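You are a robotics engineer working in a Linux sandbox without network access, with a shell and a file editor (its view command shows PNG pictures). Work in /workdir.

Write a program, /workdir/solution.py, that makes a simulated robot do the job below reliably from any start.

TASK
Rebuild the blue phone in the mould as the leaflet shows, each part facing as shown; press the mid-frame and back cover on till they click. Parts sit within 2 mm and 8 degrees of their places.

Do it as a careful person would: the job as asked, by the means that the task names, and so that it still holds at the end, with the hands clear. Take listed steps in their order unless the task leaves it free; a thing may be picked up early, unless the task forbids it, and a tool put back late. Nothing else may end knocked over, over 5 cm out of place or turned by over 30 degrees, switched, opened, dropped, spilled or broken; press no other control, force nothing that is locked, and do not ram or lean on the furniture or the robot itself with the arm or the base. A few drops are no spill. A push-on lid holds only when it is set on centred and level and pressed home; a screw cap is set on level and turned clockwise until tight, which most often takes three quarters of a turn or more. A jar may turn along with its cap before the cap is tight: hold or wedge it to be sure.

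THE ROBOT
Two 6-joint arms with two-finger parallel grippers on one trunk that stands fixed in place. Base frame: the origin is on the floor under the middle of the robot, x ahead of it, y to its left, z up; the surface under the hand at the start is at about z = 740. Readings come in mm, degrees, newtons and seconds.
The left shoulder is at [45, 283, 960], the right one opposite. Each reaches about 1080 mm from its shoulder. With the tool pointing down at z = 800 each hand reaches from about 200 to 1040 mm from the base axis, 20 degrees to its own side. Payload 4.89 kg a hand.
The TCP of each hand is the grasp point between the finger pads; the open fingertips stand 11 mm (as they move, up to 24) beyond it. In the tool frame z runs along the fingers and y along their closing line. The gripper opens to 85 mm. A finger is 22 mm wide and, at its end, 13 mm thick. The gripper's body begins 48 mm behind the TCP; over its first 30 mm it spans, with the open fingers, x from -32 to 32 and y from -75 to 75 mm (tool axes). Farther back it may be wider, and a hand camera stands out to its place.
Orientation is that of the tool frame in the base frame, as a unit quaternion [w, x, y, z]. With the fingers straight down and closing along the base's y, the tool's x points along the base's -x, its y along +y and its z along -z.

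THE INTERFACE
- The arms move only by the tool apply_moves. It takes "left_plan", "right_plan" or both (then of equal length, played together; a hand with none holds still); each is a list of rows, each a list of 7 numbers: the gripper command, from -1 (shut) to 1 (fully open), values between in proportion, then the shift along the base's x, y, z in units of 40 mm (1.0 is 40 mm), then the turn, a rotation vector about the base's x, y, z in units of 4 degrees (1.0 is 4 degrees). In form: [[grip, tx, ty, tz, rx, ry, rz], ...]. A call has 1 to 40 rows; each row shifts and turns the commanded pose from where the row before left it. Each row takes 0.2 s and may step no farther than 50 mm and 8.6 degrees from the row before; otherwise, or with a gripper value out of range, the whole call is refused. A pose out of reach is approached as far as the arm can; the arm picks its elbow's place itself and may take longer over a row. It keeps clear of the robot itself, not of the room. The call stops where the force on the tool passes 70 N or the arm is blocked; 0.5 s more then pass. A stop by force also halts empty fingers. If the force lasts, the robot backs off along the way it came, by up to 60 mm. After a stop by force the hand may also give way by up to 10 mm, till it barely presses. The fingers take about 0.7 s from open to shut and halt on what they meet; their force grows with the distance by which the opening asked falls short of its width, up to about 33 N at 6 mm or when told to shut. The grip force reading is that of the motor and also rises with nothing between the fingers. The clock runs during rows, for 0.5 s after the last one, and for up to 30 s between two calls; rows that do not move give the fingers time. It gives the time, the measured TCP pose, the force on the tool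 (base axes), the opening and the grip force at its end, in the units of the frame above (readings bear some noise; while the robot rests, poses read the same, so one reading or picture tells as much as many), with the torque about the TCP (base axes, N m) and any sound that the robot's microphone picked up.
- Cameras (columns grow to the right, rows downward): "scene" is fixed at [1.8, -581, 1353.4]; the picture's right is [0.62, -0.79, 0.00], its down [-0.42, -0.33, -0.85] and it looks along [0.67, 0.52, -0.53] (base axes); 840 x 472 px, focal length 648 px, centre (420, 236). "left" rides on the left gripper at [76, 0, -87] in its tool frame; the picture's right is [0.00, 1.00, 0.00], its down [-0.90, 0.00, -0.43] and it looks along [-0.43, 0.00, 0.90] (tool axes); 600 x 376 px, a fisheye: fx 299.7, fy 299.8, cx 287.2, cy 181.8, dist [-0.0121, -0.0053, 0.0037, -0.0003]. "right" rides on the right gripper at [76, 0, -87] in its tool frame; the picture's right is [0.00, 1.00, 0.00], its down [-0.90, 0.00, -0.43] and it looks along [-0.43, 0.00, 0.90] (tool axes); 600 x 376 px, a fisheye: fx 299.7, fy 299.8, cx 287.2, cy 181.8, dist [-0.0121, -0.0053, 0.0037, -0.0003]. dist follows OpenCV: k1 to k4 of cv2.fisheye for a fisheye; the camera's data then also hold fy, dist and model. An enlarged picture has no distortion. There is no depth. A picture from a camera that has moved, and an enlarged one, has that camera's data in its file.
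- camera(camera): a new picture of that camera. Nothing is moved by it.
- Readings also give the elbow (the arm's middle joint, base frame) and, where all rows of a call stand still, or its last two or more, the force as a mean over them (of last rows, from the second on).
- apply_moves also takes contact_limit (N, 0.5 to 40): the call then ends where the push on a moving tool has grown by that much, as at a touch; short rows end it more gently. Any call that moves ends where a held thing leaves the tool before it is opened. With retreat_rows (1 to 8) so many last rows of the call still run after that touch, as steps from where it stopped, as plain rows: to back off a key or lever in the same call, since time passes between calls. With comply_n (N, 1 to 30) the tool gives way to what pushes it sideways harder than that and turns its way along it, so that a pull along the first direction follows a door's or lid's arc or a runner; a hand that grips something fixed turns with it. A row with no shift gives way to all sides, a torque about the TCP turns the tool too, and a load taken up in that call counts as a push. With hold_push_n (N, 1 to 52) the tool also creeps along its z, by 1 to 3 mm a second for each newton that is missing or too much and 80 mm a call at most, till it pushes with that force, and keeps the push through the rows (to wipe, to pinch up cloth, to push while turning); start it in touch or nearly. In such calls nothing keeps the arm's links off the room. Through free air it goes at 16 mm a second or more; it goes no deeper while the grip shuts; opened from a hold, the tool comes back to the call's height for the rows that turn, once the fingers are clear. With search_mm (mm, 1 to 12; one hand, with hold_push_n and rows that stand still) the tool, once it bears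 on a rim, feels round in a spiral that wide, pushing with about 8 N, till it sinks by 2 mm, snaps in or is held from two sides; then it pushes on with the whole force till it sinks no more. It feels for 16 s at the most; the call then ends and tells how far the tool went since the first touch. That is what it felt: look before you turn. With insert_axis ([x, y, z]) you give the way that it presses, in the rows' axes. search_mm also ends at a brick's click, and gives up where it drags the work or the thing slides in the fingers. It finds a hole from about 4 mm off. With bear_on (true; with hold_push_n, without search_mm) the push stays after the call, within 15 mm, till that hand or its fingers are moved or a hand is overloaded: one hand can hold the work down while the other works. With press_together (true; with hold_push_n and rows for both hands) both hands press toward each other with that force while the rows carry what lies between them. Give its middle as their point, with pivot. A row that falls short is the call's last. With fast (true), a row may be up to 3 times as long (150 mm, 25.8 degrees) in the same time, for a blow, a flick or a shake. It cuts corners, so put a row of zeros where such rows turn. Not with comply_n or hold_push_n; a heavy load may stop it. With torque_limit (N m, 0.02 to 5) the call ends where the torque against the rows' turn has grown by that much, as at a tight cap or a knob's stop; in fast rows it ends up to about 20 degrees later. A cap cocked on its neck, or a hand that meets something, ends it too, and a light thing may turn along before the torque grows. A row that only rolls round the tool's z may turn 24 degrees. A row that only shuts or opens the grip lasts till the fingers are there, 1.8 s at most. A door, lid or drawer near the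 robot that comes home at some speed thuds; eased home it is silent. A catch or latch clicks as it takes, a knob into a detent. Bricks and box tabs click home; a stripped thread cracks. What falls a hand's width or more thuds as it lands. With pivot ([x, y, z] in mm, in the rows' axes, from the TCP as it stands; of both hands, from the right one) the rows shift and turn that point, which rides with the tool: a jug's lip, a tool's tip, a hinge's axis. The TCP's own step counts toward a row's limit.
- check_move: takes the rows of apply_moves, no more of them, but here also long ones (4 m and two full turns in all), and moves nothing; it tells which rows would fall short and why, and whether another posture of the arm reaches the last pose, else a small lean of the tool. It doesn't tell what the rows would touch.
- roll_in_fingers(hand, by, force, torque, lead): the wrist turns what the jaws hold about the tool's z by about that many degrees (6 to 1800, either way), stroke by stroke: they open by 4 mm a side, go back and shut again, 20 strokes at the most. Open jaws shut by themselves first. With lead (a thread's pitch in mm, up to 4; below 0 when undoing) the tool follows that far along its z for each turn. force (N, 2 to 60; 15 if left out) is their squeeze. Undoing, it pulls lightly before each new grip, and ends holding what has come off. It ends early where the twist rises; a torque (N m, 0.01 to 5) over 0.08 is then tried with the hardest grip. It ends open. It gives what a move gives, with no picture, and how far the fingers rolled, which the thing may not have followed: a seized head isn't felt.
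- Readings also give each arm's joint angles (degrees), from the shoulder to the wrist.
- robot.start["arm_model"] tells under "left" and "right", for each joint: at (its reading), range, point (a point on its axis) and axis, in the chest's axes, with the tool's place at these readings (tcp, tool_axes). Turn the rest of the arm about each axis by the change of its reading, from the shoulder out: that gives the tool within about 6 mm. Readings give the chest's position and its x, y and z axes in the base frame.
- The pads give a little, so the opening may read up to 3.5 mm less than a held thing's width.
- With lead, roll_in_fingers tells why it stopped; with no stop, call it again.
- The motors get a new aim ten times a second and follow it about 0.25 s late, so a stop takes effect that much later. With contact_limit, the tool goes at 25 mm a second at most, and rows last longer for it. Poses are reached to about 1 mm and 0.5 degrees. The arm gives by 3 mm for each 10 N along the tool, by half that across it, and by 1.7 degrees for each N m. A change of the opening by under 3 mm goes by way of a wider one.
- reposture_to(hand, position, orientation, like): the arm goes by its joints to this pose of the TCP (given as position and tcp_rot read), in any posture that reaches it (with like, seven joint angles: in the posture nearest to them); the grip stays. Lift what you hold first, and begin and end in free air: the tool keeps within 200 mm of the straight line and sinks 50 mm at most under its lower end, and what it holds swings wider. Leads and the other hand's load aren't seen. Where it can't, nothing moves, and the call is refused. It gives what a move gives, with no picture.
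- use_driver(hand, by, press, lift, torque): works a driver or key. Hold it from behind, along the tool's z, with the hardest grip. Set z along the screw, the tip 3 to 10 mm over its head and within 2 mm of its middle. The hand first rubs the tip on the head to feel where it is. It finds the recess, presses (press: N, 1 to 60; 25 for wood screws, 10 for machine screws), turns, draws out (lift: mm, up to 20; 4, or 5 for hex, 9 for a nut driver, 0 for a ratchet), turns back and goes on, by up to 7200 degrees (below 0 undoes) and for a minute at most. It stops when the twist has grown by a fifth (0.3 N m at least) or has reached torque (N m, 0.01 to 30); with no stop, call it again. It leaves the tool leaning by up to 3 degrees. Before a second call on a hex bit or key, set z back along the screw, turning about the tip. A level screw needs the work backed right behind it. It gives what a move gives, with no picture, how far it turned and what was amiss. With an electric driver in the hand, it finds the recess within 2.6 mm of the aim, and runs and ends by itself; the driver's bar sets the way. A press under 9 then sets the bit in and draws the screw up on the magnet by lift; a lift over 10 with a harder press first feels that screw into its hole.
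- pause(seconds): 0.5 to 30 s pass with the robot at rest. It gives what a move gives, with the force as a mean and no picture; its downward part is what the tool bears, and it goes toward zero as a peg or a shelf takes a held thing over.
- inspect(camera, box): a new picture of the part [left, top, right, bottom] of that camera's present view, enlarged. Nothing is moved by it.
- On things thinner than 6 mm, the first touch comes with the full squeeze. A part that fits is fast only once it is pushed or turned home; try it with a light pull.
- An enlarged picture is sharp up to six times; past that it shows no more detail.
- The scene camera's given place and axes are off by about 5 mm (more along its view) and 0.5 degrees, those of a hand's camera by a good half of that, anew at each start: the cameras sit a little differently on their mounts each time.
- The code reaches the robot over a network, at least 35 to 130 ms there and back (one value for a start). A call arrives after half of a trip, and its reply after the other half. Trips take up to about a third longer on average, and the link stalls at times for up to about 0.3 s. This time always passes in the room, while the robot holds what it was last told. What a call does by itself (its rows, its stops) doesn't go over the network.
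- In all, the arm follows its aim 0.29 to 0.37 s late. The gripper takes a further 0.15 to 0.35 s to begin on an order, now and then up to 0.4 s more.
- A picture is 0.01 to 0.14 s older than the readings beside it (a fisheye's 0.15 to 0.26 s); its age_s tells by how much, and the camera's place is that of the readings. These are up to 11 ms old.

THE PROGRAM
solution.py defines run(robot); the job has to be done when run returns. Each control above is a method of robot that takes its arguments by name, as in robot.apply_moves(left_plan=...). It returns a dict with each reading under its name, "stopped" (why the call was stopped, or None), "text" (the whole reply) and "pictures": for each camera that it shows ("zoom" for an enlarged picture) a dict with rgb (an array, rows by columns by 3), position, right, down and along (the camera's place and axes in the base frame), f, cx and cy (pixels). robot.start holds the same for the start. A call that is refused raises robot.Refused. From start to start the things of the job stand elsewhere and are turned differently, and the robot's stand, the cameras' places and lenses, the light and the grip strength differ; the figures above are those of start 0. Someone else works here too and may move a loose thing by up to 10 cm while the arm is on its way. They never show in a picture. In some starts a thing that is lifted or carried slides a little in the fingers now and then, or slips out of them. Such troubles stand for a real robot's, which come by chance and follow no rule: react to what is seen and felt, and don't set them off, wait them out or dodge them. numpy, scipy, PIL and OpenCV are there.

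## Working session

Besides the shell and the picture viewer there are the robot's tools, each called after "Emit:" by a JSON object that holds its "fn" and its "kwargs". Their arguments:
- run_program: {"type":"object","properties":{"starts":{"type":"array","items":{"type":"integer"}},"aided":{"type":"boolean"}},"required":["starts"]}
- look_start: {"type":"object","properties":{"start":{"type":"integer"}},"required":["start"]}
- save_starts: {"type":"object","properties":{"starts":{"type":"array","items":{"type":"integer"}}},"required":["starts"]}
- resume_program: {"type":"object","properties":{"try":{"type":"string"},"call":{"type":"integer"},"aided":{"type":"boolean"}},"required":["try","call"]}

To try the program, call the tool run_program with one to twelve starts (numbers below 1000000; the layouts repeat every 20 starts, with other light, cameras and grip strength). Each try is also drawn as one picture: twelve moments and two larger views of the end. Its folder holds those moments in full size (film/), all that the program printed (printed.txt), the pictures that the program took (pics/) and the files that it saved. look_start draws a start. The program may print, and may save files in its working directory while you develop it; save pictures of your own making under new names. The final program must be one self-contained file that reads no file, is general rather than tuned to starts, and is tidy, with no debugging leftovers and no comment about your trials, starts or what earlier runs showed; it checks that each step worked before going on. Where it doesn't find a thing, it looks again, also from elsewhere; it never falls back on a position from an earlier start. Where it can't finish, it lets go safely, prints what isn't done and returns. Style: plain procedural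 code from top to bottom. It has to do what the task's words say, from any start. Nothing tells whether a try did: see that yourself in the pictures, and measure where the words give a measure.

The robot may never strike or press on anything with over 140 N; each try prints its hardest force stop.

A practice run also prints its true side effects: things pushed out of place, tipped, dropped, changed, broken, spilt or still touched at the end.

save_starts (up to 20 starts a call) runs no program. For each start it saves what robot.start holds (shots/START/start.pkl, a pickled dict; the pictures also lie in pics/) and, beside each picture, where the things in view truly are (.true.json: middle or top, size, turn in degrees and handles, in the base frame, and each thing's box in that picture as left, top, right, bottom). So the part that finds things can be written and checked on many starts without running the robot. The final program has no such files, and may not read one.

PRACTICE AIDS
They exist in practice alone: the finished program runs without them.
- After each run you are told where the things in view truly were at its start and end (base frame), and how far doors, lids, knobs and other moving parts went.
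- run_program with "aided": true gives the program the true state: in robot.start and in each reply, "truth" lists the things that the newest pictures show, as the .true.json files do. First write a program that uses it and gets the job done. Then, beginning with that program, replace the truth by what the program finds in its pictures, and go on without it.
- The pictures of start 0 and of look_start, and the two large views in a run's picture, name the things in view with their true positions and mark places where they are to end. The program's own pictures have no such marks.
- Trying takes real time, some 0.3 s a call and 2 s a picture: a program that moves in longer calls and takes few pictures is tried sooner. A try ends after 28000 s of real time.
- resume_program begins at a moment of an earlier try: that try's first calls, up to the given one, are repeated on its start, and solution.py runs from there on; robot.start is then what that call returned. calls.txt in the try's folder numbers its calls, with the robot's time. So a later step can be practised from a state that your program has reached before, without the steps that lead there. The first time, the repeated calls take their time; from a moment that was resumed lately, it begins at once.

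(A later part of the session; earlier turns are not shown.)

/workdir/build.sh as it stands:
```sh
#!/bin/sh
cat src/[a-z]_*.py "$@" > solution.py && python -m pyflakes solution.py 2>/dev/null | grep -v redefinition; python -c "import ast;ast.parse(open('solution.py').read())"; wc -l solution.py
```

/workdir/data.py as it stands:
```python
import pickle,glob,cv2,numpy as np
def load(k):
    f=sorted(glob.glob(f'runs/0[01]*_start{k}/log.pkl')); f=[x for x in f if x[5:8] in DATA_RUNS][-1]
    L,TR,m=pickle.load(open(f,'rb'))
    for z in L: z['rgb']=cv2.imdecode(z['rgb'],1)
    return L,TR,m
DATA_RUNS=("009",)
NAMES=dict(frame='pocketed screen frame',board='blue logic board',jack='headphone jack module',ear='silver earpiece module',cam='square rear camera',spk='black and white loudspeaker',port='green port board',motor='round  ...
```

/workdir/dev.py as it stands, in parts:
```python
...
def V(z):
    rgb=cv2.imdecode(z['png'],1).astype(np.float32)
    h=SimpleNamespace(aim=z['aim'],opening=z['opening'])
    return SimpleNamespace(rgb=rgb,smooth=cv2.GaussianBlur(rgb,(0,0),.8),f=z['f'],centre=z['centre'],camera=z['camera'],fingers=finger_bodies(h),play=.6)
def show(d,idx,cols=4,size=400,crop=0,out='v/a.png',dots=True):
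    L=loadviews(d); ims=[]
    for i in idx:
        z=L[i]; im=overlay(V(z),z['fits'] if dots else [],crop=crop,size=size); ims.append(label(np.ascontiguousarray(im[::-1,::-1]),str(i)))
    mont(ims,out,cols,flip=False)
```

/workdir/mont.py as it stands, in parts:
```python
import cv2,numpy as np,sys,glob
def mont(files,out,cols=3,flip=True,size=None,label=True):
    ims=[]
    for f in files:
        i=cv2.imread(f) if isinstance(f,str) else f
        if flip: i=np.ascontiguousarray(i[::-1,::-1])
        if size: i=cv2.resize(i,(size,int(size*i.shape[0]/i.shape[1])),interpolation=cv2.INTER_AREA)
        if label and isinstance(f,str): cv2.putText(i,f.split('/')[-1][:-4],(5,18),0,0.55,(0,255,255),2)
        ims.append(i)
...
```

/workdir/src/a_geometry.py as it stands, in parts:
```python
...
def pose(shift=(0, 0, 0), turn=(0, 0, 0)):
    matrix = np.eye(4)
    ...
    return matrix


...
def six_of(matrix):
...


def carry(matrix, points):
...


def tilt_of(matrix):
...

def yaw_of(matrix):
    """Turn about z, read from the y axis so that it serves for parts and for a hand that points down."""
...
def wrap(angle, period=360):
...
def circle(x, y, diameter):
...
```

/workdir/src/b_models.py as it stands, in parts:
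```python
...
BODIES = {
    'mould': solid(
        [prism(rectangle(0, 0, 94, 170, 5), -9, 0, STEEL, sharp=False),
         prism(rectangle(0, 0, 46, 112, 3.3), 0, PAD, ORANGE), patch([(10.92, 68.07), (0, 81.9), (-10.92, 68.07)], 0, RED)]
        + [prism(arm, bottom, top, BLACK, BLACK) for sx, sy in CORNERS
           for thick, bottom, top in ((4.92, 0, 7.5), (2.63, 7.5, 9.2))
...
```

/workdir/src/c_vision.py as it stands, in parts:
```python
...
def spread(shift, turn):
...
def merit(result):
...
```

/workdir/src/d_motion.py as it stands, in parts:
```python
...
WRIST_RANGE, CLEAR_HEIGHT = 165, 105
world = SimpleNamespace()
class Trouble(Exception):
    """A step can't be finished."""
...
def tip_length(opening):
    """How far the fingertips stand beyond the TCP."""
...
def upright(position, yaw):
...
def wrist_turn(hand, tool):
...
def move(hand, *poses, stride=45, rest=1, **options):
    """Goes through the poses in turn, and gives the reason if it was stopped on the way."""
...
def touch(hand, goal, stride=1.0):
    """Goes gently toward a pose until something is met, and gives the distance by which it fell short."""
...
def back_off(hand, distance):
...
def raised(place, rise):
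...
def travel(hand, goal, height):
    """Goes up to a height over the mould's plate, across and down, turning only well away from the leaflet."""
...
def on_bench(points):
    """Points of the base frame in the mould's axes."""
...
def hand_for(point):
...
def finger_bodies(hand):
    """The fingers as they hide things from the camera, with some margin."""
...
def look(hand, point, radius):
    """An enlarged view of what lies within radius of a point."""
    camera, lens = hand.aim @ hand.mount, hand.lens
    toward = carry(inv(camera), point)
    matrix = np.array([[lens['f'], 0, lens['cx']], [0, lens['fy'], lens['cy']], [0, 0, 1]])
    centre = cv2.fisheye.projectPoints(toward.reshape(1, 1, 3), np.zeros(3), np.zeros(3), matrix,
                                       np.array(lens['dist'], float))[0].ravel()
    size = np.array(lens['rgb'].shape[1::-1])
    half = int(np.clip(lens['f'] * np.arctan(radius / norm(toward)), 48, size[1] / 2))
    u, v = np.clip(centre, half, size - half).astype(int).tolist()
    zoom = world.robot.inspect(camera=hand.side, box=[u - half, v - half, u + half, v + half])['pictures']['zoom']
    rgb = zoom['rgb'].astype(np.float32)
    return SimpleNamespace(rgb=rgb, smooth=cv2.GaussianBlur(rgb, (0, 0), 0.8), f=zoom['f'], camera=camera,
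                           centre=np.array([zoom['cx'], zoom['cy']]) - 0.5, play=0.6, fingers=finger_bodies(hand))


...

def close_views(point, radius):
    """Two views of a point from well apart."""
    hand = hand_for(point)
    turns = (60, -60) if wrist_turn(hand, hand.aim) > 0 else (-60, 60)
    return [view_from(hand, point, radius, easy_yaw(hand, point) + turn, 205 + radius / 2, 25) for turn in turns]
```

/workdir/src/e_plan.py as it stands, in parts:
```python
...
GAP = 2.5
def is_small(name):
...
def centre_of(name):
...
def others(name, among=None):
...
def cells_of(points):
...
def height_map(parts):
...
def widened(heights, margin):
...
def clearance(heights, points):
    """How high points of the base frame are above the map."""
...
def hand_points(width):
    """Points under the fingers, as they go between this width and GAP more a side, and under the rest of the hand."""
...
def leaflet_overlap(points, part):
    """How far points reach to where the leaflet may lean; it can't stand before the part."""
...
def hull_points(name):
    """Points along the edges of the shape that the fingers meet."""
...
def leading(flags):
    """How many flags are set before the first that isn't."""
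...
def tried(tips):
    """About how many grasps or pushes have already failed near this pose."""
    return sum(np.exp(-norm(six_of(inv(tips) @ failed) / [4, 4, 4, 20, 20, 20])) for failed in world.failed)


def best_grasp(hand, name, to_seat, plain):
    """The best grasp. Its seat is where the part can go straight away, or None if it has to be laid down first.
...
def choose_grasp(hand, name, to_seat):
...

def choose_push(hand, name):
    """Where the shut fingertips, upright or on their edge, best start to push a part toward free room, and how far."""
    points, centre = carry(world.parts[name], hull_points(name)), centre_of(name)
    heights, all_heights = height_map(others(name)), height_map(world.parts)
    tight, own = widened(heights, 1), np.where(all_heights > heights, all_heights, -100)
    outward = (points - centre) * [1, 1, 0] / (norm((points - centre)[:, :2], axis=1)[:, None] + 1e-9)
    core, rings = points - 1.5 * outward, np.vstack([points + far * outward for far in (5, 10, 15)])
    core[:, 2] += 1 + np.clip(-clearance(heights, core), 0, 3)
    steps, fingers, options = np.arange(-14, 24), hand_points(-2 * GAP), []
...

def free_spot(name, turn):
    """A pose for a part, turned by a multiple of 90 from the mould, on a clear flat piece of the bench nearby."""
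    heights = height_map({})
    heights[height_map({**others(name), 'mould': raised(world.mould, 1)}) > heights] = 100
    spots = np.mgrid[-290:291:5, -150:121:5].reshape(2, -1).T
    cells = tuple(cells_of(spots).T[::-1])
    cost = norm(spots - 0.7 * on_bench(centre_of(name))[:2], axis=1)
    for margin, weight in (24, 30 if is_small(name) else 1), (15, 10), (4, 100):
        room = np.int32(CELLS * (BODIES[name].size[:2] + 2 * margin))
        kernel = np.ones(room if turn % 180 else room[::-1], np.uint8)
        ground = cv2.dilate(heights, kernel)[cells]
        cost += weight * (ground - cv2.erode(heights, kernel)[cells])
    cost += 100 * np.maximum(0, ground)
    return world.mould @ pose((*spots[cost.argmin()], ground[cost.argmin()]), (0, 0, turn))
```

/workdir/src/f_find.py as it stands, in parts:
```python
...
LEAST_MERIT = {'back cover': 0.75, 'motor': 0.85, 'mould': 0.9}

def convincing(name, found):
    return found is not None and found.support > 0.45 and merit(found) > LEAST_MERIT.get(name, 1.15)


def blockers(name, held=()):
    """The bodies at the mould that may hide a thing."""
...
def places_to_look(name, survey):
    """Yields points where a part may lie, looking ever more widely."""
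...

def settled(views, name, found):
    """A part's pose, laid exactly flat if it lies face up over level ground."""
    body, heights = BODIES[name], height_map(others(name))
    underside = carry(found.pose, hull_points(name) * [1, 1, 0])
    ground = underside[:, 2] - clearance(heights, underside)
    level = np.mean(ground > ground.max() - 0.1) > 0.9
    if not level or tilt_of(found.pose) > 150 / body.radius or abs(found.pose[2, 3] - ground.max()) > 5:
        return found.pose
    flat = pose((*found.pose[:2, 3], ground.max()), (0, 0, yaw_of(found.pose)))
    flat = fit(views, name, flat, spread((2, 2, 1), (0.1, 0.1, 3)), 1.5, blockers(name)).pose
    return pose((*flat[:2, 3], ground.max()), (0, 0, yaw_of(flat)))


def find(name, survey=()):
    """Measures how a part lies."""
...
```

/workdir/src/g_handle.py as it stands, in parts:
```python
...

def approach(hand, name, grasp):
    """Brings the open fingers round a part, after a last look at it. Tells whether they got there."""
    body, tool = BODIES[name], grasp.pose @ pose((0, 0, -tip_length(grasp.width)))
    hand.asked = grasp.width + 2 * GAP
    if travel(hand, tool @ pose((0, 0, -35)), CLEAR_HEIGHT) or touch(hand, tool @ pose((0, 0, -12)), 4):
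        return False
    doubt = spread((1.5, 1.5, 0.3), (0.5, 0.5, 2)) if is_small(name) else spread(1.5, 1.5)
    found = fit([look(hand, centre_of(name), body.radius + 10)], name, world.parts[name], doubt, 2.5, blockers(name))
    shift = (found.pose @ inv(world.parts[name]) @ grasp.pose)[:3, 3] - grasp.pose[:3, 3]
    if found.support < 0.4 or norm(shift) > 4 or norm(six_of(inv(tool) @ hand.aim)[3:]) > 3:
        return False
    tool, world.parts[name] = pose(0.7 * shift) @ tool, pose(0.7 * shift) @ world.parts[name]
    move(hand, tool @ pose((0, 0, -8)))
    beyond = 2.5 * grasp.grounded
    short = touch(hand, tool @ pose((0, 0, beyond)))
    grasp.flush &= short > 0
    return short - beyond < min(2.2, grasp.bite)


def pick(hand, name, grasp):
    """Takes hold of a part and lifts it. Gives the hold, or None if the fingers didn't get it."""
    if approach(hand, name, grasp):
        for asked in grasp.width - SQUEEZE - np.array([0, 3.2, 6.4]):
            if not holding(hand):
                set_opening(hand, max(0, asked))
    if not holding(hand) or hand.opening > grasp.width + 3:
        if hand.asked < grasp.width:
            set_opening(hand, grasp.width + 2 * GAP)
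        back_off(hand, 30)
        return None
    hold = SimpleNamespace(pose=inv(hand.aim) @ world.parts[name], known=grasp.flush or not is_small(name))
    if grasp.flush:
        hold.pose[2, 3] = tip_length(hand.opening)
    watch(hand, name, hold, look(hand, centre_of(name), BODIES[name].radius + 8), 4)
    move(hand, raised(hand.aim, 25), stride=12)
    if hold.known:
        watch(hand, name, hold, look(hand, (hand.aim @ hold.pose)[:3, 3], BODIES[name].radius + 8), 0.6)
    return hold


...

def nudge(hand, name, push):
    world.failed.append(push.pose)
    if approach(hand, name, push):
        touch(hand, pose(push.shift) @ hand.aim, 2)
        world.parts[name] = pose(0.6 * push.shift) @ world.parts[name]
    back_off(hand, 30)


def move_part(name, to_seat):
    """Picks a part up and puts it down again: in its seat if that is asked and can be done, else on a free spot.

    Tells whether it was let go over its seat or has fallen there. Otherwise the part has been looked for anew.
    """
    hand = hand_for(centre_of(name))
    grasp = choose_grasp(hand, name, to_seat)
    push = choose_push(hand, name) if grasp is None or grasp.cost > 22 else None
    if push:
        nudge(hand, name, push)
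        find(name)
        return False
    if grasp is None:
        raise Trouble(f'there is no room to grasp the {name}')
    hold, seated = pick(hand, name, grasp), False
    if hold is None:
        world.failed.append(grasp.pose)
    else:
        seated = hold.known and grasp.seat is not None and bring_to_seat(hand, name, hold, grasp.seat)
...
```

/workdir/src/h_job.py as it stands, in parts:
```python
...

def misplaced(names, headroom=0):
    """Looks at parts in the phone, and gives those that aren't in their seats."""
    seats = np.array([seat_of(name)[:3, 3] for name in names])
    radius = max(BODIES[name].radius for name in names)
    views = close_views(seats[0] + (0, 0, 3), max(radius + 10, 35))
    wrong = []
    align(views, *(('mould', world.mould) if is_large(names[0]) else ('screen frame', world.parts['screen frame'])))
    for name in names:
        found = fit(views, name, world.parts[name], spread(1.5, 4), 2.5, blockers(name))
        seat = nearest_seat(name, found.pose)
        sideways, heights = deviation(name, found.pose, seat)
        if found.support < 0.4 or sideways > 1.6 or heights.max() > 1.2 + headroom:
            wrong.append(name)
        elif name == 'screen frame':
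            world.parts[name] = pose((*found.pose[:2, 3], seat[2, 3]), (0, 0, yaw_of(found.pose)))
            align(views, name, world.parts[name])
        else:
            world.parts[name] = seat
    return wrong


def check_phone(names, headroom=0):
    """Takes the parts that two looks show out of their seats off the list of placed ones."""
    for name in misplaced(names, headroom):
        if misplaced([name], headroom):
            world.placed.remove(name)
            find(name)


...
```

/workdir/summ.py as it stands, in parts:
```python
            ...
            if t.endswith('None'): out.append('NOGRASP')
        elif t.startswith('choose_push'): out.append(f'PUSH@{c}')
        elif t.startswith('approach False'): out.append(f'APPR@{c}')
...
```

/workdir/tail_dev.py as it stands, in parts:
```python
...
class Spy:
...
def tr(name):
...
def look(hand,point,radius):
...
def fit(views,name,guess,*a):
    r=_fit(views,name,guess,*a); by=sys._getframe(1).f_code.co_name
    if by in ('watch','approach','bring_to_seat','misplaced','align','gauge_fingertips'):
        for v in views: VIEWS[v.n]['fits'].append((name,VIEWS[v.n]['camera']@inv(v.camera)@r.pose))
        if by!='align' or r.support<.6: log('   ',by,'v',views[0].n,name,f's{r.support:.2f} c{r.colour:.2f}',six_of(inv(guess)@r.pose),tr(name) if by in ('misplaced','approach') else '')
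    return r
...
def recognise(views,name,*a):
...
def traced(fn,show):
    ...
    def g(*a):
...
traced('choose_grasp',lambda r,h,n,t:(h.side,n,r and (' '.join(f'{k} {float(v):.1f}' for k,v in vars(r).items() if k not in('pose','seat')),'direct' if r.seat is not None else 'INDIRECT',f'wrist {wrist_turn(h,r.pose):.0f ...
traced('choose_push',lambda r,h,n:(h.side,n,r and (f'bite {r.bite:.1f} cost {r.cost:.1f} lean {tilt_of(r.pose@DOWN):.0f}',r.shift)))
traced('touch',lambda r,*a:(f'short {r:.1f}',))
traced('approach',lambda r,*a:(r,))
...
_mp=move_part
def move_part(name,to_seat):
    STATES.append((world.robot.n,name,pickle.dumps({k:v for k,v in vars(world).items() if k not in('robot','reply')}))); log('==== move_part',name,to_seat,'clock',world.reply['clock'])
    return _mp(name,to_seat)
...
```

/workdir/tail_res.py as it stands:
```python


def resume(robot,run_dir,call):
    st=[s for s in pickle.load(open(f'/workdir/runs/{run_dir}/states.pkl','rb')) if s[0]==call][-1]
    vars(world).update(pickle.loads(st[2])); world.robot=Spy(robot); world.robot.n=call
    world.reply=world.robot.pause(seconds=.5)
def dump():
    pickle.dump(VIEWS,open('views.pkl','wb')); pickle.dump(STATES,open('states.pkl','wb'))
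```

```bash
cd /workdir && cut -c1-220 runs/016_start19/log.txt | sed -n '44,120p' | grep -v "touch short 0.0\|approach True"; cat t6.py t7.py
```

```text
[80] sightings motor 40 [[684.0, -250.0, 743.0], [567.0, 2.0, 744.0]]
[84]   recognise v 37 motor s0.76 c0.89 [ 685.8  -250.4   739.23] yaw 171.9 tilt 2.5 ([686.0, -250.0, 742.0], -125.0, 0)
[84] find motor [ 685.63 -250.19  741.76] yaw 171.0 tilt 0.0 ([686.0, -250.0, 742.0], -125.0, 0) cpu 89
[84] ==== move_part earpiece False clock 237.9
[84] choose_grasp right earpiece None
[84] choose_push right earpiece ('bite 2.8 cost -5.2 lean 45', array([-5.44, 20.28, -0.  ]))
[87]     approach v 39 earpiece s0.84 c0.94 [-1.09 -0.92 -0.16 -0.01  0.23 -1.37] ([421.0, -1.0, 751.0], 99.0, 0)
[95]   recognise v 40 earpiece s0.92 c0.97 [423.89   2.85 746.95] yaw -79.8 tilt 0.5 ([423.0, 2.0, 751.0], 100.0, 0)
[95] find earpiece [423.96   2.07 751.01] yaw -80.0 tilt 0.0 ([423.0, 2.0, 751.0], 100.0, 0) cpu 92
[95] ==== move_part earpiece False clock 263.9
[95] choose_grasp right earpiece None
[95] choose_push right earpiece ('bite 1.4 cost 1.2 lean 45', array([-10.5 ,  18.19,  -0.  ]))
[98]     approach v 42 earpiece s0.91 c0.93 [-1.5  -0.96 -0.2   0.06  0.2  -0.7 ] ([423.0, 2.0, 751.0], 100.0, 0)
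[106]   recognise v 43 earpiece s0.91 c0.96 [424.03   6.72 748.06] yaw 99.0 tilt 0.3 ([423.0, 5.0, 751.0], 99.0, 0)
[106] find earpiece [424.06   6.32 751.01] yaw 99.0 tilt 0.0 ([423.0, 5.0, 751.0], 99.0, 0) cpu 95
[106] ==== move_part earpiece False clock 292.8
[106] choose_grasp right earpiece None
[106] choose_push right earpiece ('bite 2.5 cost -3.5 lean 45', array([-10.5 ,  18.19,  -0.  ]))
[109]     approach v 45 earpiece s0.96 c0.95 [ 1.17  0.39 -0.36  0.04  0.37  0.  ] ([423.0, 5.0, 751.0], 99.0, 0)
[112]    stop touch g stopped in row 4 (right hand): the force on the tool changed by as much as was asked; the commanded pose now l [-1.1, 0.3, 0.2]
[112] touch short 17.7
[117]   recognise v 46 earpiece s0.91 c0.96 [423.47   8.29 748.35] yaw 92.9 tilt 0.9 ([422.0, 7.0, 751.0], 93.0, 0)
[117] find earpiece [423.47   8.29 748.35] yaw 92.9 tilt 0.9 ([422.0, 7.0, 751.0], 93.0, 0) cpu 97
[117] ==== move_part earpiece False clock 319.2
[117] choose_grasp right earpiece ('width 14.7 pitch 0.0 slide 11.3 rise 3.0 bite 1.0 length 2.0 grounded 1.0 cramp 2.0 leaflet 0.0 flush 0.0 cost 24.8', 'INDIRECT', 'wrist -34 lean 1')
[117] choose_push right earpiece ('bite 1.3 cost 22.2 lean 0', array([ 8., -0., -0.]))
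[120]     approach v 48 earpiece s0.91 c0.86 [-0.21  1.09  0.09  0.57  0.04  0.53] ([422.0, 7.0, 751.0], 93.0, 0)
[128]   recognise v 49 earpiece s0.94 c0.95 [426.27   6.16 748.64] yaw -89.9 tilt 2.9 ([427.0, 7.0, 751.0], 90.0, 0)
[128] find earpiece [425.84   6.31 751.01] yaw -89.9 tilt 0.0 ([427.0, 7.0, 751.0], 90.0, 0) cpu 100
[128] ==== move_part earpiece False clock 343.3
[128] choose_grasp right earpiece None
[128] choose_push right earpiece ('bite 3.2 cost 8.8 lean 0', array([ 5.5 , -9.53, -0.  ]))
[131]     approach v 51 earpiece s0.78 c0.86 [-0.58  0.94 -0.12  1.14 -0.55 -0.69] ([427.0, 7.0, 751.0], 90.0, 0)
[139]   recognise v 52 earpiece s0.93 c0.94 [429.36  -3.26 748.26] yaw -90.2 tilt 1.4 ([429.0, -4.0, 751.0], 90.0, 0)
[139] find earpiece [429.44  -3.05 751.01] yaw -90.3 tilt 0.0 ([429.0, -4.0, 751.0], 90.0, 0) cpu 103
[139] ==== move_part earpiece False clock 367.9
[139] choose_grasp right earpiece None
[139] choose_push right earpiece ('bite 1.4 cost 17.2 lean 45', array([-2.07, -7.73, -0.  ]))
[142]     approach v 54 earpiece s0.97 c0.94 [ 0.82 -0.04 -0.36 -0.    0.35  0.47] ([429.0, -4.0, 751.0], 90.0, 0)
[150]   recognise v 55 earpiece s0.63 c0.71 [429.55  -8.27 747.66] yaw 88.2 tilt 14.0 ([429.0, -7.0, 751.0], 90.0, 0)
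[150]   recognise v 55 earpiece s0.63 c0.71 [429.55  -8.27 747.66] yaw 88.2 tilt 14.0 ([429.0, -7.0, 751.0], 90.0, 0)
[150] find earpiece [429.55  -8.27 747.66] yaw 88.2 tilt 14.0 ([429.0, -7.0, 751.0], 90.0, 0) cpu 111
[150] ==== move_part earpiece False clock 393.4
[150] choose_grasp right earpiece None
[150] choose_push right earpiece None
[151] END [('screen frame', ([608.0, -1.0, 743.0], 176.0, 0)), ('logic board', ([338.0, 30.0, 742.0], 95.0, 0)), ('camera', ([514.0, -176.0, 746.0], 78.0, 0)), ('earpiece', ([429.0, -7.0, 751.0], 90.0, 0)), ('jack', ([45
from dev import *
for st in (1,2,3,8,13,19):
    world.mould,world.parts=pickle.load(open(f'v/parts{st}.pkl','rb')); world.placed=[]; world.failed=[]
    for n in ORDER:
        if in_the_way(n):
            t0=time.time(); print(st,'WAY',n,[on_bench(free_spot(n,t)[:3,3]).round().tolist() for t in (0,90)],f'{time.time()-t0:.1f}s')
    for n in ORDER:
        h=SimpleNamespace(sign=1 if centre_of(n)[1]>0 else -1); t0=time.time(); g=choose_grasp(h,n,True)
        if g is None or g.cost>7.7: print(st,n,f'tilt {tilt_of(world.parts[n]):.0f}','WAY' if in_the_way(n) else '',g and (' '.join(f'{k} {float(v):.1f}' for k,v in vars(g).items() if k not in('pose','seat')),'direct' if g.seat is not None else 'INDIRECT',f'skew {wrap(yaw_of(inv(world.parts[n])@g.pose),90):.0f} wrist {wrist_turn(h,g.pose):.0f} lean {tilt_of(g.pose@DOWN):.0f}'),f'{time.time()-t0:.1f}s')
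        world.parts[n]=seat_of(n); world.placed.append(n)
from dev import *
def draw(name,g=None,r=45,k=8):
    H=height_map(world.parts); c=on_bench(centre_of(name)); cc=cells_of(c)
    w=H[cc[1]-2*r:cc[1]+2*r,cc[0]-2*r:cc[0]+2*r]
    im=cv2.applyColorMap(np.uint8(np.clip((w+9)*11,0,255)),cv2.COLORMAP_TURBO); im=cv2.resize(im,None,fx=k/2,fy=k/2,interpolation=cv2.INTER_NEAREST)
    if g is not None:
        for p in on_bench(carry(g.pose,hand_points(g.width)[:198])): cv2.circle(im,tuple(np.int32((p[:2]-c[:2]+r)*k)),2,(255,255,255),-1)
        if hasattr(g,'shift'): cv2.arrowedLine(im,(r*k,r*k),tuple(np.int32((on_bench(centre_of(name)+g.shift)[:2]-c[:2]+r)*k)),(0,0,0),3)
    return np.ascontiguousarray(im[::-1])
if __name__=='__main__':
    ims=[]
    for st,n in ((13,'camera'),(1,'earpiece'),(13,'earpiece'),(1,'jack'),(3,'mid-frame'),(19,'jack')):
        world.mould,world.parts=pickle.load(open(f'v/parts{st}.pkl','rb')); world.placed=[]; world.failed=[]
        h=SimpleNamespace(sign=1 if centre_of(n)[1]>0 else -1)
        t0=time.time(); g=choose_push(h,n)
        print(st,n,g and (g.bite,g.shift,g.cost,tilt_of(g.pose@DOWN)),time.time()-t0)
        ims.append(cv2.resize(draw(n,g,r=45 if is_small(n) else 100),(400,400)))
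    mont(ims,'v/a.png',3,flip=False)
```

```bash
cd /workdir && cat > q.py <<'E'
from dev import *
show('016_start19',[33,34,39,42,45,48,51,55],cols=4,size=420,crop=0,dots=False)
E
python q.py; grep -n "earpiece\|calibrate" runs/016_start19/log.txt | head -8 | cut -c1-200
```

```text
6:[11] calibrate left [ 73.91  -0.72 -88.88 -19.7  -20.24  88.28] [489.08   0.18 749.     0.     0.   -89.97]
11:[20] calibrate right [ 76.94  -2.78 -84.31 -19.96 -20.26  88.3 ] [490.08   0.24 749.    -0.    -0.   -90.03]
37:[72] sightings earpiece 40 [[420.0, -1.0, 748.0], [589.0, -139.0, 749.0], [554.0, -16.0, 737.0]]
38:[76]   recognise v 33 earpiece s0.91 c0.96 [421.48  -0.41 748.12] yaw -80.5 tilt 0.8 ([421.0, -1.0, 751.0], 99.0, 0)
39:[76] find earpiece [421.21  -0.31 751.01] yaw -80.7 tilt 0.0 ([421.0, -1.0, 751.0], 99.0, 0) cpu 61
47:[84] ==== move_part earpiece False clock 237.9
48:[84] choose_grasp right earpiece None
49:[84] choose_push right earpiece ('bite 2.8 cost -5.2 lean 45', array([-5.44, 20.28, -0.  ]))
```

View /workdir/v/a.png

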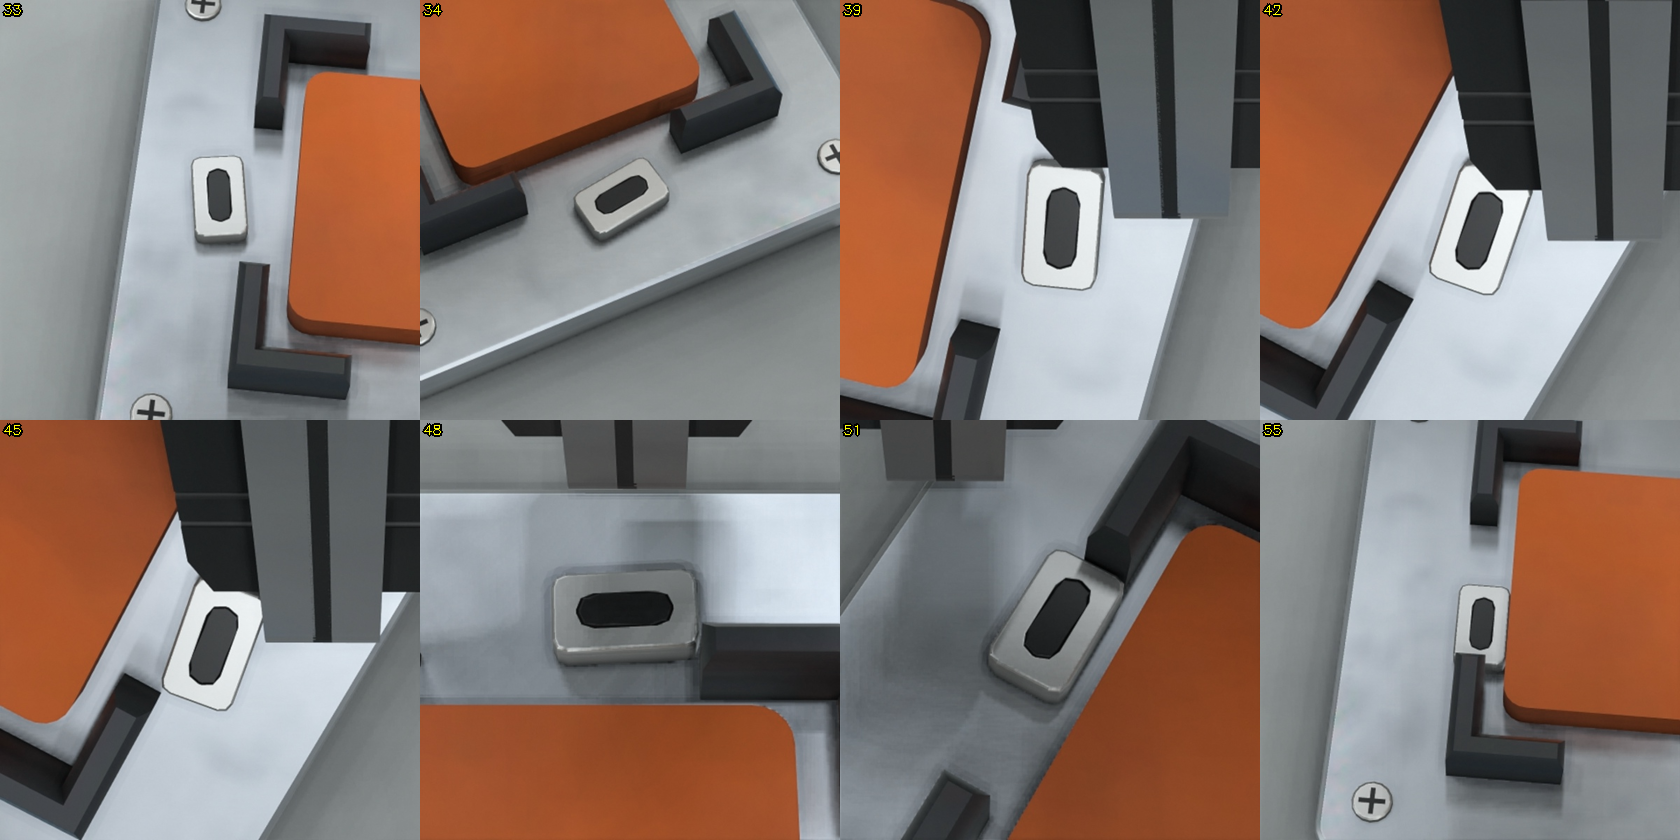

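```bash
cd /workdir && cat > x1.py <<'E'


def run(robot):
    resume(robot,'016_start19',150)
    hand=world.hand
    for force,centre,way in ((3,(0,-69.5),(0,-13)),(2,None,(0,8)),(5,None,(-8,-4))):
        c=on_bench(centre_of('earpiece')) if centre is None else centre
        tool=upright(carry(world.mould,(c[0],c[1]-(6 if centre is None else 0),4+tip_length(0))),yaw_of(world.mould)+90)
        hand.asked=0
        travel(hand,raised(tool,10),CLEAR_HEIGHT)
        print('short',touch(hand,raised(tool,-2)))
        shift=world.mould[:3,:2]@way
        print(move(hand,pose(shift)@hand.aim,stride=2,hold_push_n=force),world.reply[hand.side+'_wrist_force'])
        back_off(hand,30)
        find('earpiece'); print(force,way,on_bench(centre_of('earpiece')),yaw_of(world.parts['earpiece']),tr('earpiece'))
    dump()
E
./build.sh tail_dev.py tail_res.py x1.py
```

```text
1462 solution.py
```

Emit:
{"fn": "resume_program", "kwargs": {"try": "016_start19", "call": 150, "aided": true}}

```text
start 19: the program ran to its end; ended at 448 s after 25 calls; force stops 0; side effects: none; picture: runs/017_start19/film.png
truly, at the start (base frame, mm): pocketed screen frame middle [608.0, -1.0, 743.0], turned 176.0 degrees; blue logic board middle [338.0, 30.0, 742.0], turned 95.0 degrees; headphone jack module middle [454.0, 103.0, 749.0], turned -90.0 degrees; silver earpiece module middle [421.0, -1.0, 751.0], turned 99.0 degrees; square rear camera middle [514.0, -176.0, 746.0], turned 78.0 degrees; black and white loudspeaker middle [591.0, -138.0, 745.0], turned 161.0 degrees; green port board middle [365.0, 7.0, 742.0], turned 176.0 degrees; round vibration motor middle [686.0, -250.0, 742.0], turned -125.0 degrees; yellow-banded battery middle [631.0, 171.0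, 749.0], turned -179.0 degrees; small mid-frame middle [484.0, 236.0, 748.0], turned -8.0 degrees; blue back cover middle [399.0, -159.0, 747.0], turned -132.0 degrees; label feeder middle [411.0, -440.0, 777.0], turned -90.0 degrees; label middle [371.0, -440.0, 815.0], turned -90.0 degrees; leaflet middle [786.0, 8.0, 873.0], turned -91.0 degrees; orange narrow plug middle [427.0, 418.0, 743.0], turned -90.0 degrees; orange wide plug middle [427.0, 482.0, 744.0], turned -90.0 degrees
truly, at the end (base frame, mm): pocketed screen frame middle [608.0, -1.0, 743.0], turned 176.0 degrees; blue logic board middle [338.0, 30.0, 742.0], turned 95.0 degrees; headphone jack module middle [454.0, 103.0, 749.0], turned -90.0 degrees; silver earpiece module middle [416.0, 3.0, 751.0], turned 90.0 degrees; square rear camera middle [514.0, -176.0, 746.0], turned 78.0 degrees; black and white loudspeaker middle [591.0, -138.0, 745.0], turned 161.0 degrees; green port board middle [365.0, 7.0, 742.0], turned 176.0 degrees; round vibration motor middle [686.0, -250.0, 742.0], turned -125.0 degrees; yellow-banded battery middle [631.0, 171.0, 749.0], turned -179.0 degrees; small mid-frame middle [484.0, 236.0, 748.0], turned -8.0 degrees; blue back cover middle [399.0, -159.0, 747.0], turned -132.0 degrees; white narrow plug middle [427.0, 548.0, 743.0], turned -90.0 degrees; orange wide plug middle [427.0, 482.0, 744.0], turned -90.0 degrees; orange narrow plug middle [427.0, 418.0, 743.0], turned -90.0 degrees; leaflet middle [786.0, 8.0, 873.0], turned -91.0 degrees; orange test lead middle [321.0, 450.0, 742.0]
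truly, parts that move: mailer left back ear turns from 90 (shut) to 0 (open) degrees: 0 at the start, 0 to 0 on the way, 0 at the end; mailer left lid wing turns from 90 (shut) to 0 (open) degrees: 0 at the start, 0 to 0 on the way, 0 at the end; mailer left wall top turns from 90 (shut) to 0 (open) degrees: 0 at the start, 0 to 0 on the way, 0 at the end
short 0
None [1.7, 0.6, 3.2]
3 (0, -13) [  5.8  -73.92   2.01] 90.25226251511694 ([416.0, -5.0, 751.0], 90.0, 0)
short 0.9307068624129697
None [-8.9, 1.4, 2.3]
2 (0, 8) [  5.98 -70.13   2.01] 90.2239446201943 ([419.0, -5.0, 751.0], 90.0, 0)
short 0
None [0.6, -0.9, 4.9]
5 (-8, -4) [ -2.82 -73.55   2.01] -89.71372414542236 ([416.0, 3.0, 751.0], 90.0, 0)
```

```bash
cd /workdir && python - <<'E'
p='src/e_plan.py'; s=open(p).read()
old=s[s.index("def choose_push"):s.index("def free_spot")]
new='''def inset(points, distance):
    """Points drawn in toward the upright line through their middle."""
    outward = (points - points.mean(0)) * [1, 1, 0]
    return points - distance * outward / (norm(outward, axis=1)[:, None] + 1e-9)


def fingerholds(hand, name, tight):
    """Poses in which the shut fingertips press on a part and on nothing else, each with a cost, the best first."""
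    heights, centre = height_map(world.parts), centre_of(name)
    own = np.where(heights > height_map(others(name)), heights, -100)
    offsets, fingers = np.mgrid[-18:19:2, -18:19:2, 0:1].reshape(3, -1).T, hand_points(-2 * GAP)
    options = []
    for yaw in range(0, 360, 15):
        tips = upright(centre, yaw)
        points = carry(tips, fingers) + offsets[:, None]
        gaps = clearance(own, points)
        rises = -gaps.min(1)
        room = clearance(tight, points).min(1) + rises
        contact = (gaps + rises[:, None] < 0.3).sum(1)
        for offset, rise, count in zip(*(values[room > 0.8] for values in (offsets, rises, contact))):
            if rise > 0 and abs(wrist_turn(hand, tips)) < WRIST_RANGE:
                place = pose(offset + (0, 0, rise)) @ tips
                options.append((6 / count + norm(offset) / 10 + 6 * tried(place), place))
    return sorted(options, key=lambda option: option[0])


def choose_drag(hand, name, to_seat):
    """How the shut fingertips best drag a part by its top to where it can be grasped well."""
    place, centre, heights = world.parts[name], centre_of(name), height_map(others(name))
    tight, ground = widened(heights, 1), -widened(-heights, 3)
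    core = inset(carry(place, hull_points(name)), 1.5)
    core[:, 2] += 1 + np.clip(-clearance(heights, core), 0, 3)
    holds, options = fingerholds(hand, name, tight)[:150], []
    for angle in np.radians(yaw_of(world.mould) + np.arange(0, 360, 30)):
        path = np.arange(1, 21)[:, None, None] * np.array([np.cos(angle), np.sin(angle), 0])
        falls = clearance(ground, centre + path[:, 0]) > clearance(ground, centre) + 3.5
        room = leading((clearance(heights, core + path).min(1) > 0) & ~falls)
        drags = []
        for cost, tips in holds:
            swept = carry(tips, hand_points(-2 * GAP)) + path
            distance = min(room, leading(clearance(tight, swept).min(1) > 0.5))
            if distance >= 4:
                drags.append(SimpleNamespace(pose=tips, shift=path[distance - 1, 0], width=-2 * GAP,
                                             cost=cost - distance / 5 + 0.3 * leaflet_overlap(swept[-1], centre)))
        if drags:
            options.append(min(drags, key=lambda drag: drag.cost))
            world.parts[name] = pose(options[-1].shift) @ place
            grasp = best_grasp(hand, name, to_seat, True)
            options[-1].cost += 4 + (min(grasp.cost, 25) if grasp else 25)
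            world.parts[name] = place
    return min(options, key=lambda drag: drag.cost, default=None)


'''
s=s.replace(old,new).replace("grasps or pushes have","grasps or drags have")
open(p,'w').write(s)

p='src/g_handle.py'; s=open(p).read()
old=s[s.index("def approach"):s.index("def pick")]
new='''def hover(hand, name, grasp):
    """Brings the fingers to just over a grasp by a last look at the part, and gives the hand's pose for it or None."""
    body, tool = BODIES[name], grasp.pose @ pose((0, 0, -tip_length(grasp.width)))
    hand.asked = grasp.width + 2 * GAP
    if travel(hand, tool @ pose((0, 0, -35)), CLEAR_HEIGHT) or touch(hand, tool @ pose((0, 0, -12)), 4):
        return None
    doubt = spread((1.5, 1.5, 0.3), (0.5, 0.5, 2)) if is_small(name) else spread(1.5, 1.5)
    found = fit([look(hand, centre_of(name), body.radius + 10)], name, world.parts[name], doubt, 2.5, blockers(name))
    shift = (found.pose @ inv(world.parts[name]) @ grasp.pose)[:3, 3] - grasp.pose[:3, 3]
    if found.support < 0.4 or norm(shift) > 4 or norm(six_of(inv(tool) @ hand.aim)[3:]) > 3:
        return None
    tool, world.parts[name] = pose(0.7 * shift) @ tool, pose(0.7 * shift) @ world.parts[name]
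    move(hand, tool @ pose((0, 0, -8)))
    return tool


def approach(hand, name, grasp):
    """Brings the open fingers round a part, and tells whether they got there."""
    tool, beyond = hover(hand, name, grasp), 2.5 * grasp.grounded
    if tool is None:
        return False
    short = touch(hand, tool @ pose((0, 0, beyond)))
    grasp.flush &= short > 0
    return short - beyond < min(2.2, grasp.bite)


'''
s=s.replace(old,new)
old=s[s.index("def nudge"):s.index("def move_part")]
new='''def drag_part(hand, name, drag):
    world.failed.append(drag.pose)
    tool = hover(hand, name, drag)
    if tool is not None and touch(hand, raised(tool, -6)):
        move(hand, pose(drag.shift) @ hand.aim, stride=2, hold_push_n=3)
        world.parts[name] = pose(drag.shift) @ world.parts[name]
    back_off(hand, 30)


'''
s=s.replace(old,new)
s=s.replace('''    push = choose_push(hand, name) if grasp is None or grasp.cost > 22 else None
    if push:
        nudge(hand, name, push)
''','''    drag = choose_drag(hand, name, to_seat) if grasp is None or grasp.cost > 16 else None
    if drag and (grasp is None or drag.cost < grasp.cost):
        drag_part(hand, name, drag)
''')
open(p,'w').write(s)

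p='src/d_motion.py'; s=open(p).read()
s=s.replace('''def close_views(point, radius):
    """Two views of a point from well apart."""
    hand = hand_for(point)
    turns = (60, -60) if wrist_turn(hand, hand.aim) > 0 else (-60, 60)
''','''def close_views(point, radius, attempt):
    """Two views of a point from well apart, and from elsewhere at the next attempt."""
    hand = hand_for(point)
    turns = np.array((60, -60) if wrist_turn(hand, hand.aim) > 0 else (-60, 60)) + wrap(50 * attempt, 150)
''').replace("play=0.6","play=0.9")
open(p,'w').write(s)

p='src/f_find.py'; s=open(p).read()
old=s[s.index("def settled"):]
new='''def settled(name, found):
    """A part's pose, laid exactly flat if it lies face up over level ground."""
    body, heights = BODIES[name], height_map(others(name))
    underside = carry(found.pose, hull_points(name) * [1, 1, 0])
    ground = (underside[:, 2] - clearance(heights, inset(underside, 2))).max()
    level = np.mean(underside[:, 2] - clearance(heights, underside) > ground - 0.1) > 0.65
    if not level or tilt_of(found.pose) > 150 / body.radius or abs(found.pose[2, 3] - ground) > 5.5:
        return found.pose
    flat = pose((*found.pose[:2, 3], ground), (0, 0, yaw_of(found.pose)))
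    flat = fit(found.views, name, flat, spread((2, 2, 3), (0.1, 0.1, 3)), 1.5, blockers(name)).pose
    return pose((*flat[:2, 3], ground), (0, 0, yaw_of(flat)))


def find(name, survey=()):
    """Measures how a part lies. A fair match will do where other views have shown one at the same place."""
    fair, fixed = [], -widened(-height_map({}), 1)
    for attempt, point in enumerate(places_to_look(name, survey)):
        views = close_views(point, 1.1 * BODIES[name].radius + 22, attempt + len(world.failed))
        found = recognise(views, name, point, 22, 60, blockers(name))
        if found is None or merit(found) < 1.3:
            found = max(filter(None, [found, recognise(views, name, point, 22, 180, blockers(name))]),
                        key=merit, default=None)
        if not convincing(name, found, 0.2):
            continue
        centre = carry(found.pose, BODIES[name].middle)
        if clearance(fixed, centre) > -6 and (convincing(name, found) or any(norm(centre - at) < 5 for at in fair)):
            world.parts[name] = settled(name, found)
            return
        fair.append(centre)
    raise Trouble(f'the {name} was not found')


'''
s=s.replace(old,new)
s=s.replace('''def convincing(name, found):
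    return found is not None and found.support > 0.45 and merit(found) > LEAST_MERIT.get(name, 1.15)''','''def convincing(name, found, leeway=0):
    return found is not None and found.support > 0.45 and merit(found) > LEAST_MERIT.get(name, 1.15) - leeway''')
open(p,'w').write(s)

p='src/h_job.py'; s=open(p).read()
s=s.replace("def misplaced(names, headroom=0):","def misplaced(names, headroom, attempt):").replace("max(radius + 10, 35))","max(radius + 10, 35), attempt)").replace("in misplaced(names, headroom):","in misplaced(names, headroom, 0):").replace("if misplaced([name], headroom):","if misplaced([name], headroom, 1):")
open(p,'w').write(s)

p='tail_dev.py'; s=open(p).read()
old=s[s.index("traced('choose_push'"):s.index("traced('touch'")]
s=s.replace(old,"traced('choose_drag',lambda r,h,n,t:(h.side,n,r and (f'cost {r.cost:.1f}',r.shift,r.pose[:3,3]-centre_of(n))))\ntraced('drag_part',lambda *a:())\n").replace("'watch','approach',","'watch','hover',").replace("('misplaced','approach')","('misplaced','hover')")
open(p,'w').write(s)
s=open('summ.py').read().replace("t.startswith('choose_push'): out.append(f'PUSH@{c}')","t.startswith('drag_part'): out.append(f'DRAG@{c}')"); open('summ.py','w').write(s)
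s=open('dev.py').read().replace("finger_bodies(h),play=.6","finger_bodies(h),play=.9"); open('dev.py','w').write(s)
E
cat > t7.py <<'E'
from dev import *
def draw(name,g=None,r=45,k=8):
    H=height_map(world.parts); c=on_bench(centre_of(name)); cc=cells_of(c)
    w=H[cc[1]-2*r:cc[1]+2*r,cc[0]-2*r:cc[0]+2*r]
    im=cv2.applyColorMap(np.uint8(np.clip((w+9)*11,0,255)),cv2.COLORMAP_TURBO); im=cv2.resize(im,None,fx=k/2,fy=k/2,interpolation=cv2.INTER_NEAREST)
    if g is not None:
        for p in on_bench(carry(g.pose,hand_points(g.width)[:198])): cv2.circle(im,tuple(np.int32((p[:2]-c[:2]+r)*k)),2,(255,255,255),-1)
        if hasattr(g,'shift'): cv2.arrowedLine(im,(r*k,r*k),tuple(np.int32((on_bench(centre_of(name)+g.shift)[:2]-c[:2]+r)*k)),(0,0,0),3)
    return np.ascontiguousarray(im[::-1])
def state(run,call):
    st=[s for s in pickle.load(open(f'/workdir/runs/{run}/states.pkl','rb')) if s[0]==call][-1]
    vars(world).update(pickle.loads(st[2])); return st[1]
if __name__=='__main__':
    ims=[]
    for run,call,n in [('016_start19',84,0),('016_start19',106,0),('016_start19',128,0),('016_start19',139,0),('016_start13',88,0),('016_start13',107,0),('016_start19',84,'jack'),('016_start13',88,'motor')]:
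        n=state(run,call) if not n else (state(run,call),n)[1]; world.failed=[]; h=world.hand
        g0=choose_grasp(h,n,False)
        t0=time.time(); g=choose_drag(h,n,False)
        print(run,n,g0 and round(g0.cost,1),g and (g.shift,g.cost,g.pose[:3,3]-centre_of(n)),time.time()-t0)
        ims.append(cv2.resize(draw(n,g,r=45 if is_small(n) else 100),(400,400)))
    mont(ims,'v/a.png',4,flip=False)
E
python t7.py
```

```text
016_start19 earpiece None (array([-9.99, 17.33,  0.  ]), np.float64(13.52058425596053), array([-6.  ,  0.  ,  2.02])) 2.9220974445343018
016_start19 earpiece None (array([-15.59,  -8.99,   0.  ]), np.float64(13.724548319239844), array([-6.  , -4.  ,  2.02])) 2.469757318496704
016_start19 earpiece None (array([-17.33,  -9.99,   0.  ]), np.float64(14.057559311973822), array([-10.  ,   0.  ,   2.02])) 2.463334321975708
016_start19 earpiece None (array([-20.  ,   0.01,   0.  ]), np.float64(14.548401695095581), array([-10.  ,   2.  ,   1.94])) 2.204592227935791
016_start13 camera None (array([  8.54, -14.7 ,   0.  ]), np.float64(13.621906138013077), array([0.  , 0.  , 2.69])) 2.306565284729004
016_start13 camera None (array([  7.53, -12.97,   0.  ]), np.float64(14.315003507493078), array([ 0.  , -4.  ,  2.63])) 2.469241142272949
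016_start19 jack 16.0 (array([ -0.01, -20.  ,   0.  ]), np.float64(25.75), array([0.  , 0.  , 6.36])) 2.035465717315674
016_start13 motor 16.8 (array([  0.05, -20.  ,   0.  ]), np.float64(25.272727272727273), array([0.  , 0.  , 4.76])) 2.220921754837036
```

View /workdir/v/a.png

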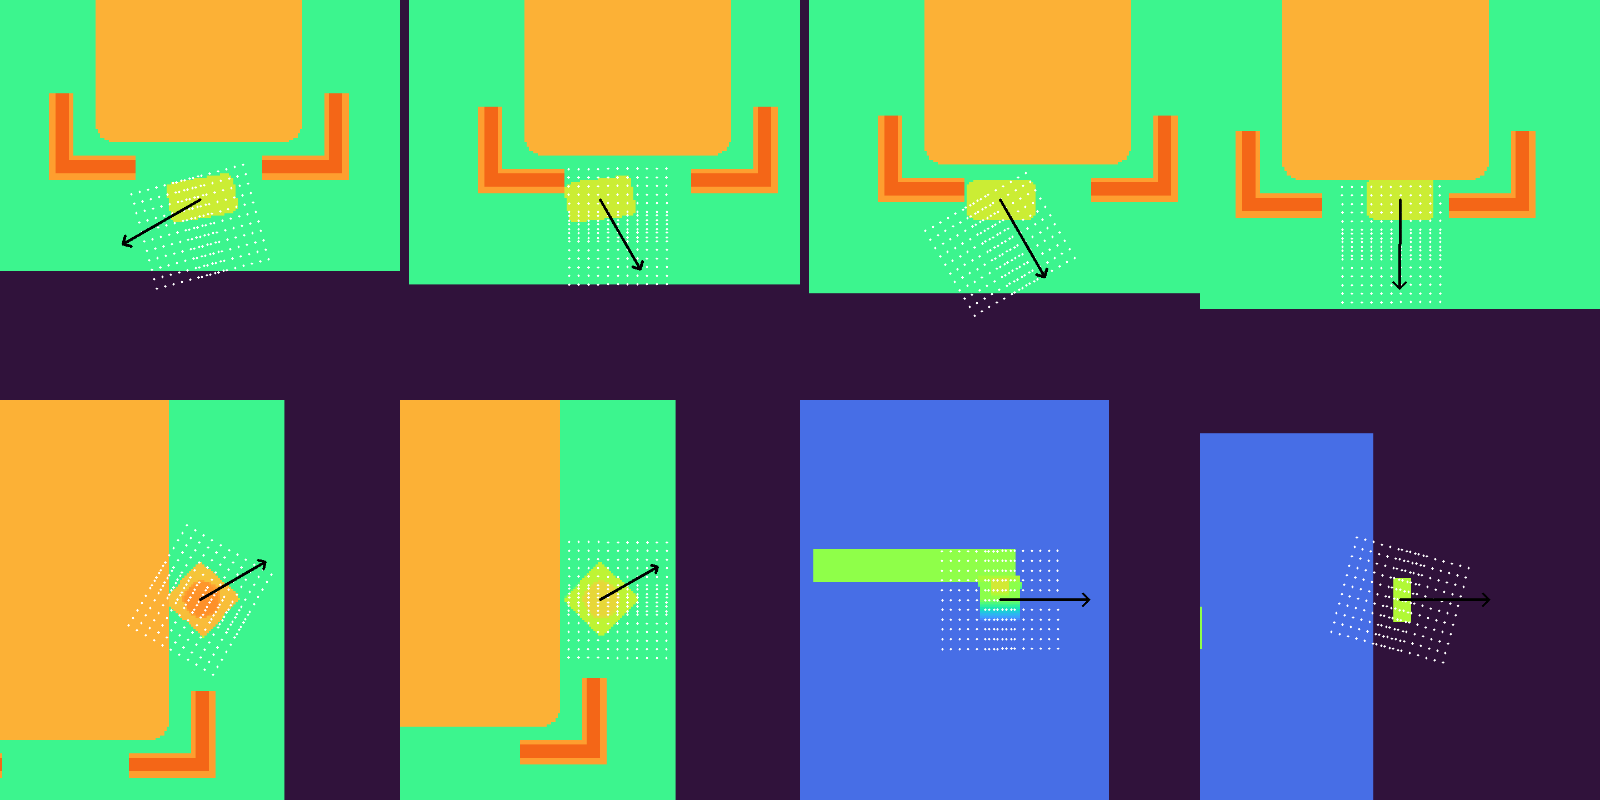

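```bash
cd /workdir && sed -i 's/-widened(-heights, 3)/-widened(-heights, 5)/; s/path = np.arange(1, 21)/path = np.arange(1, 19)/' src/e_plan.py && ./build.sh tail_dev.py
```

```text
1467 solution.py
```

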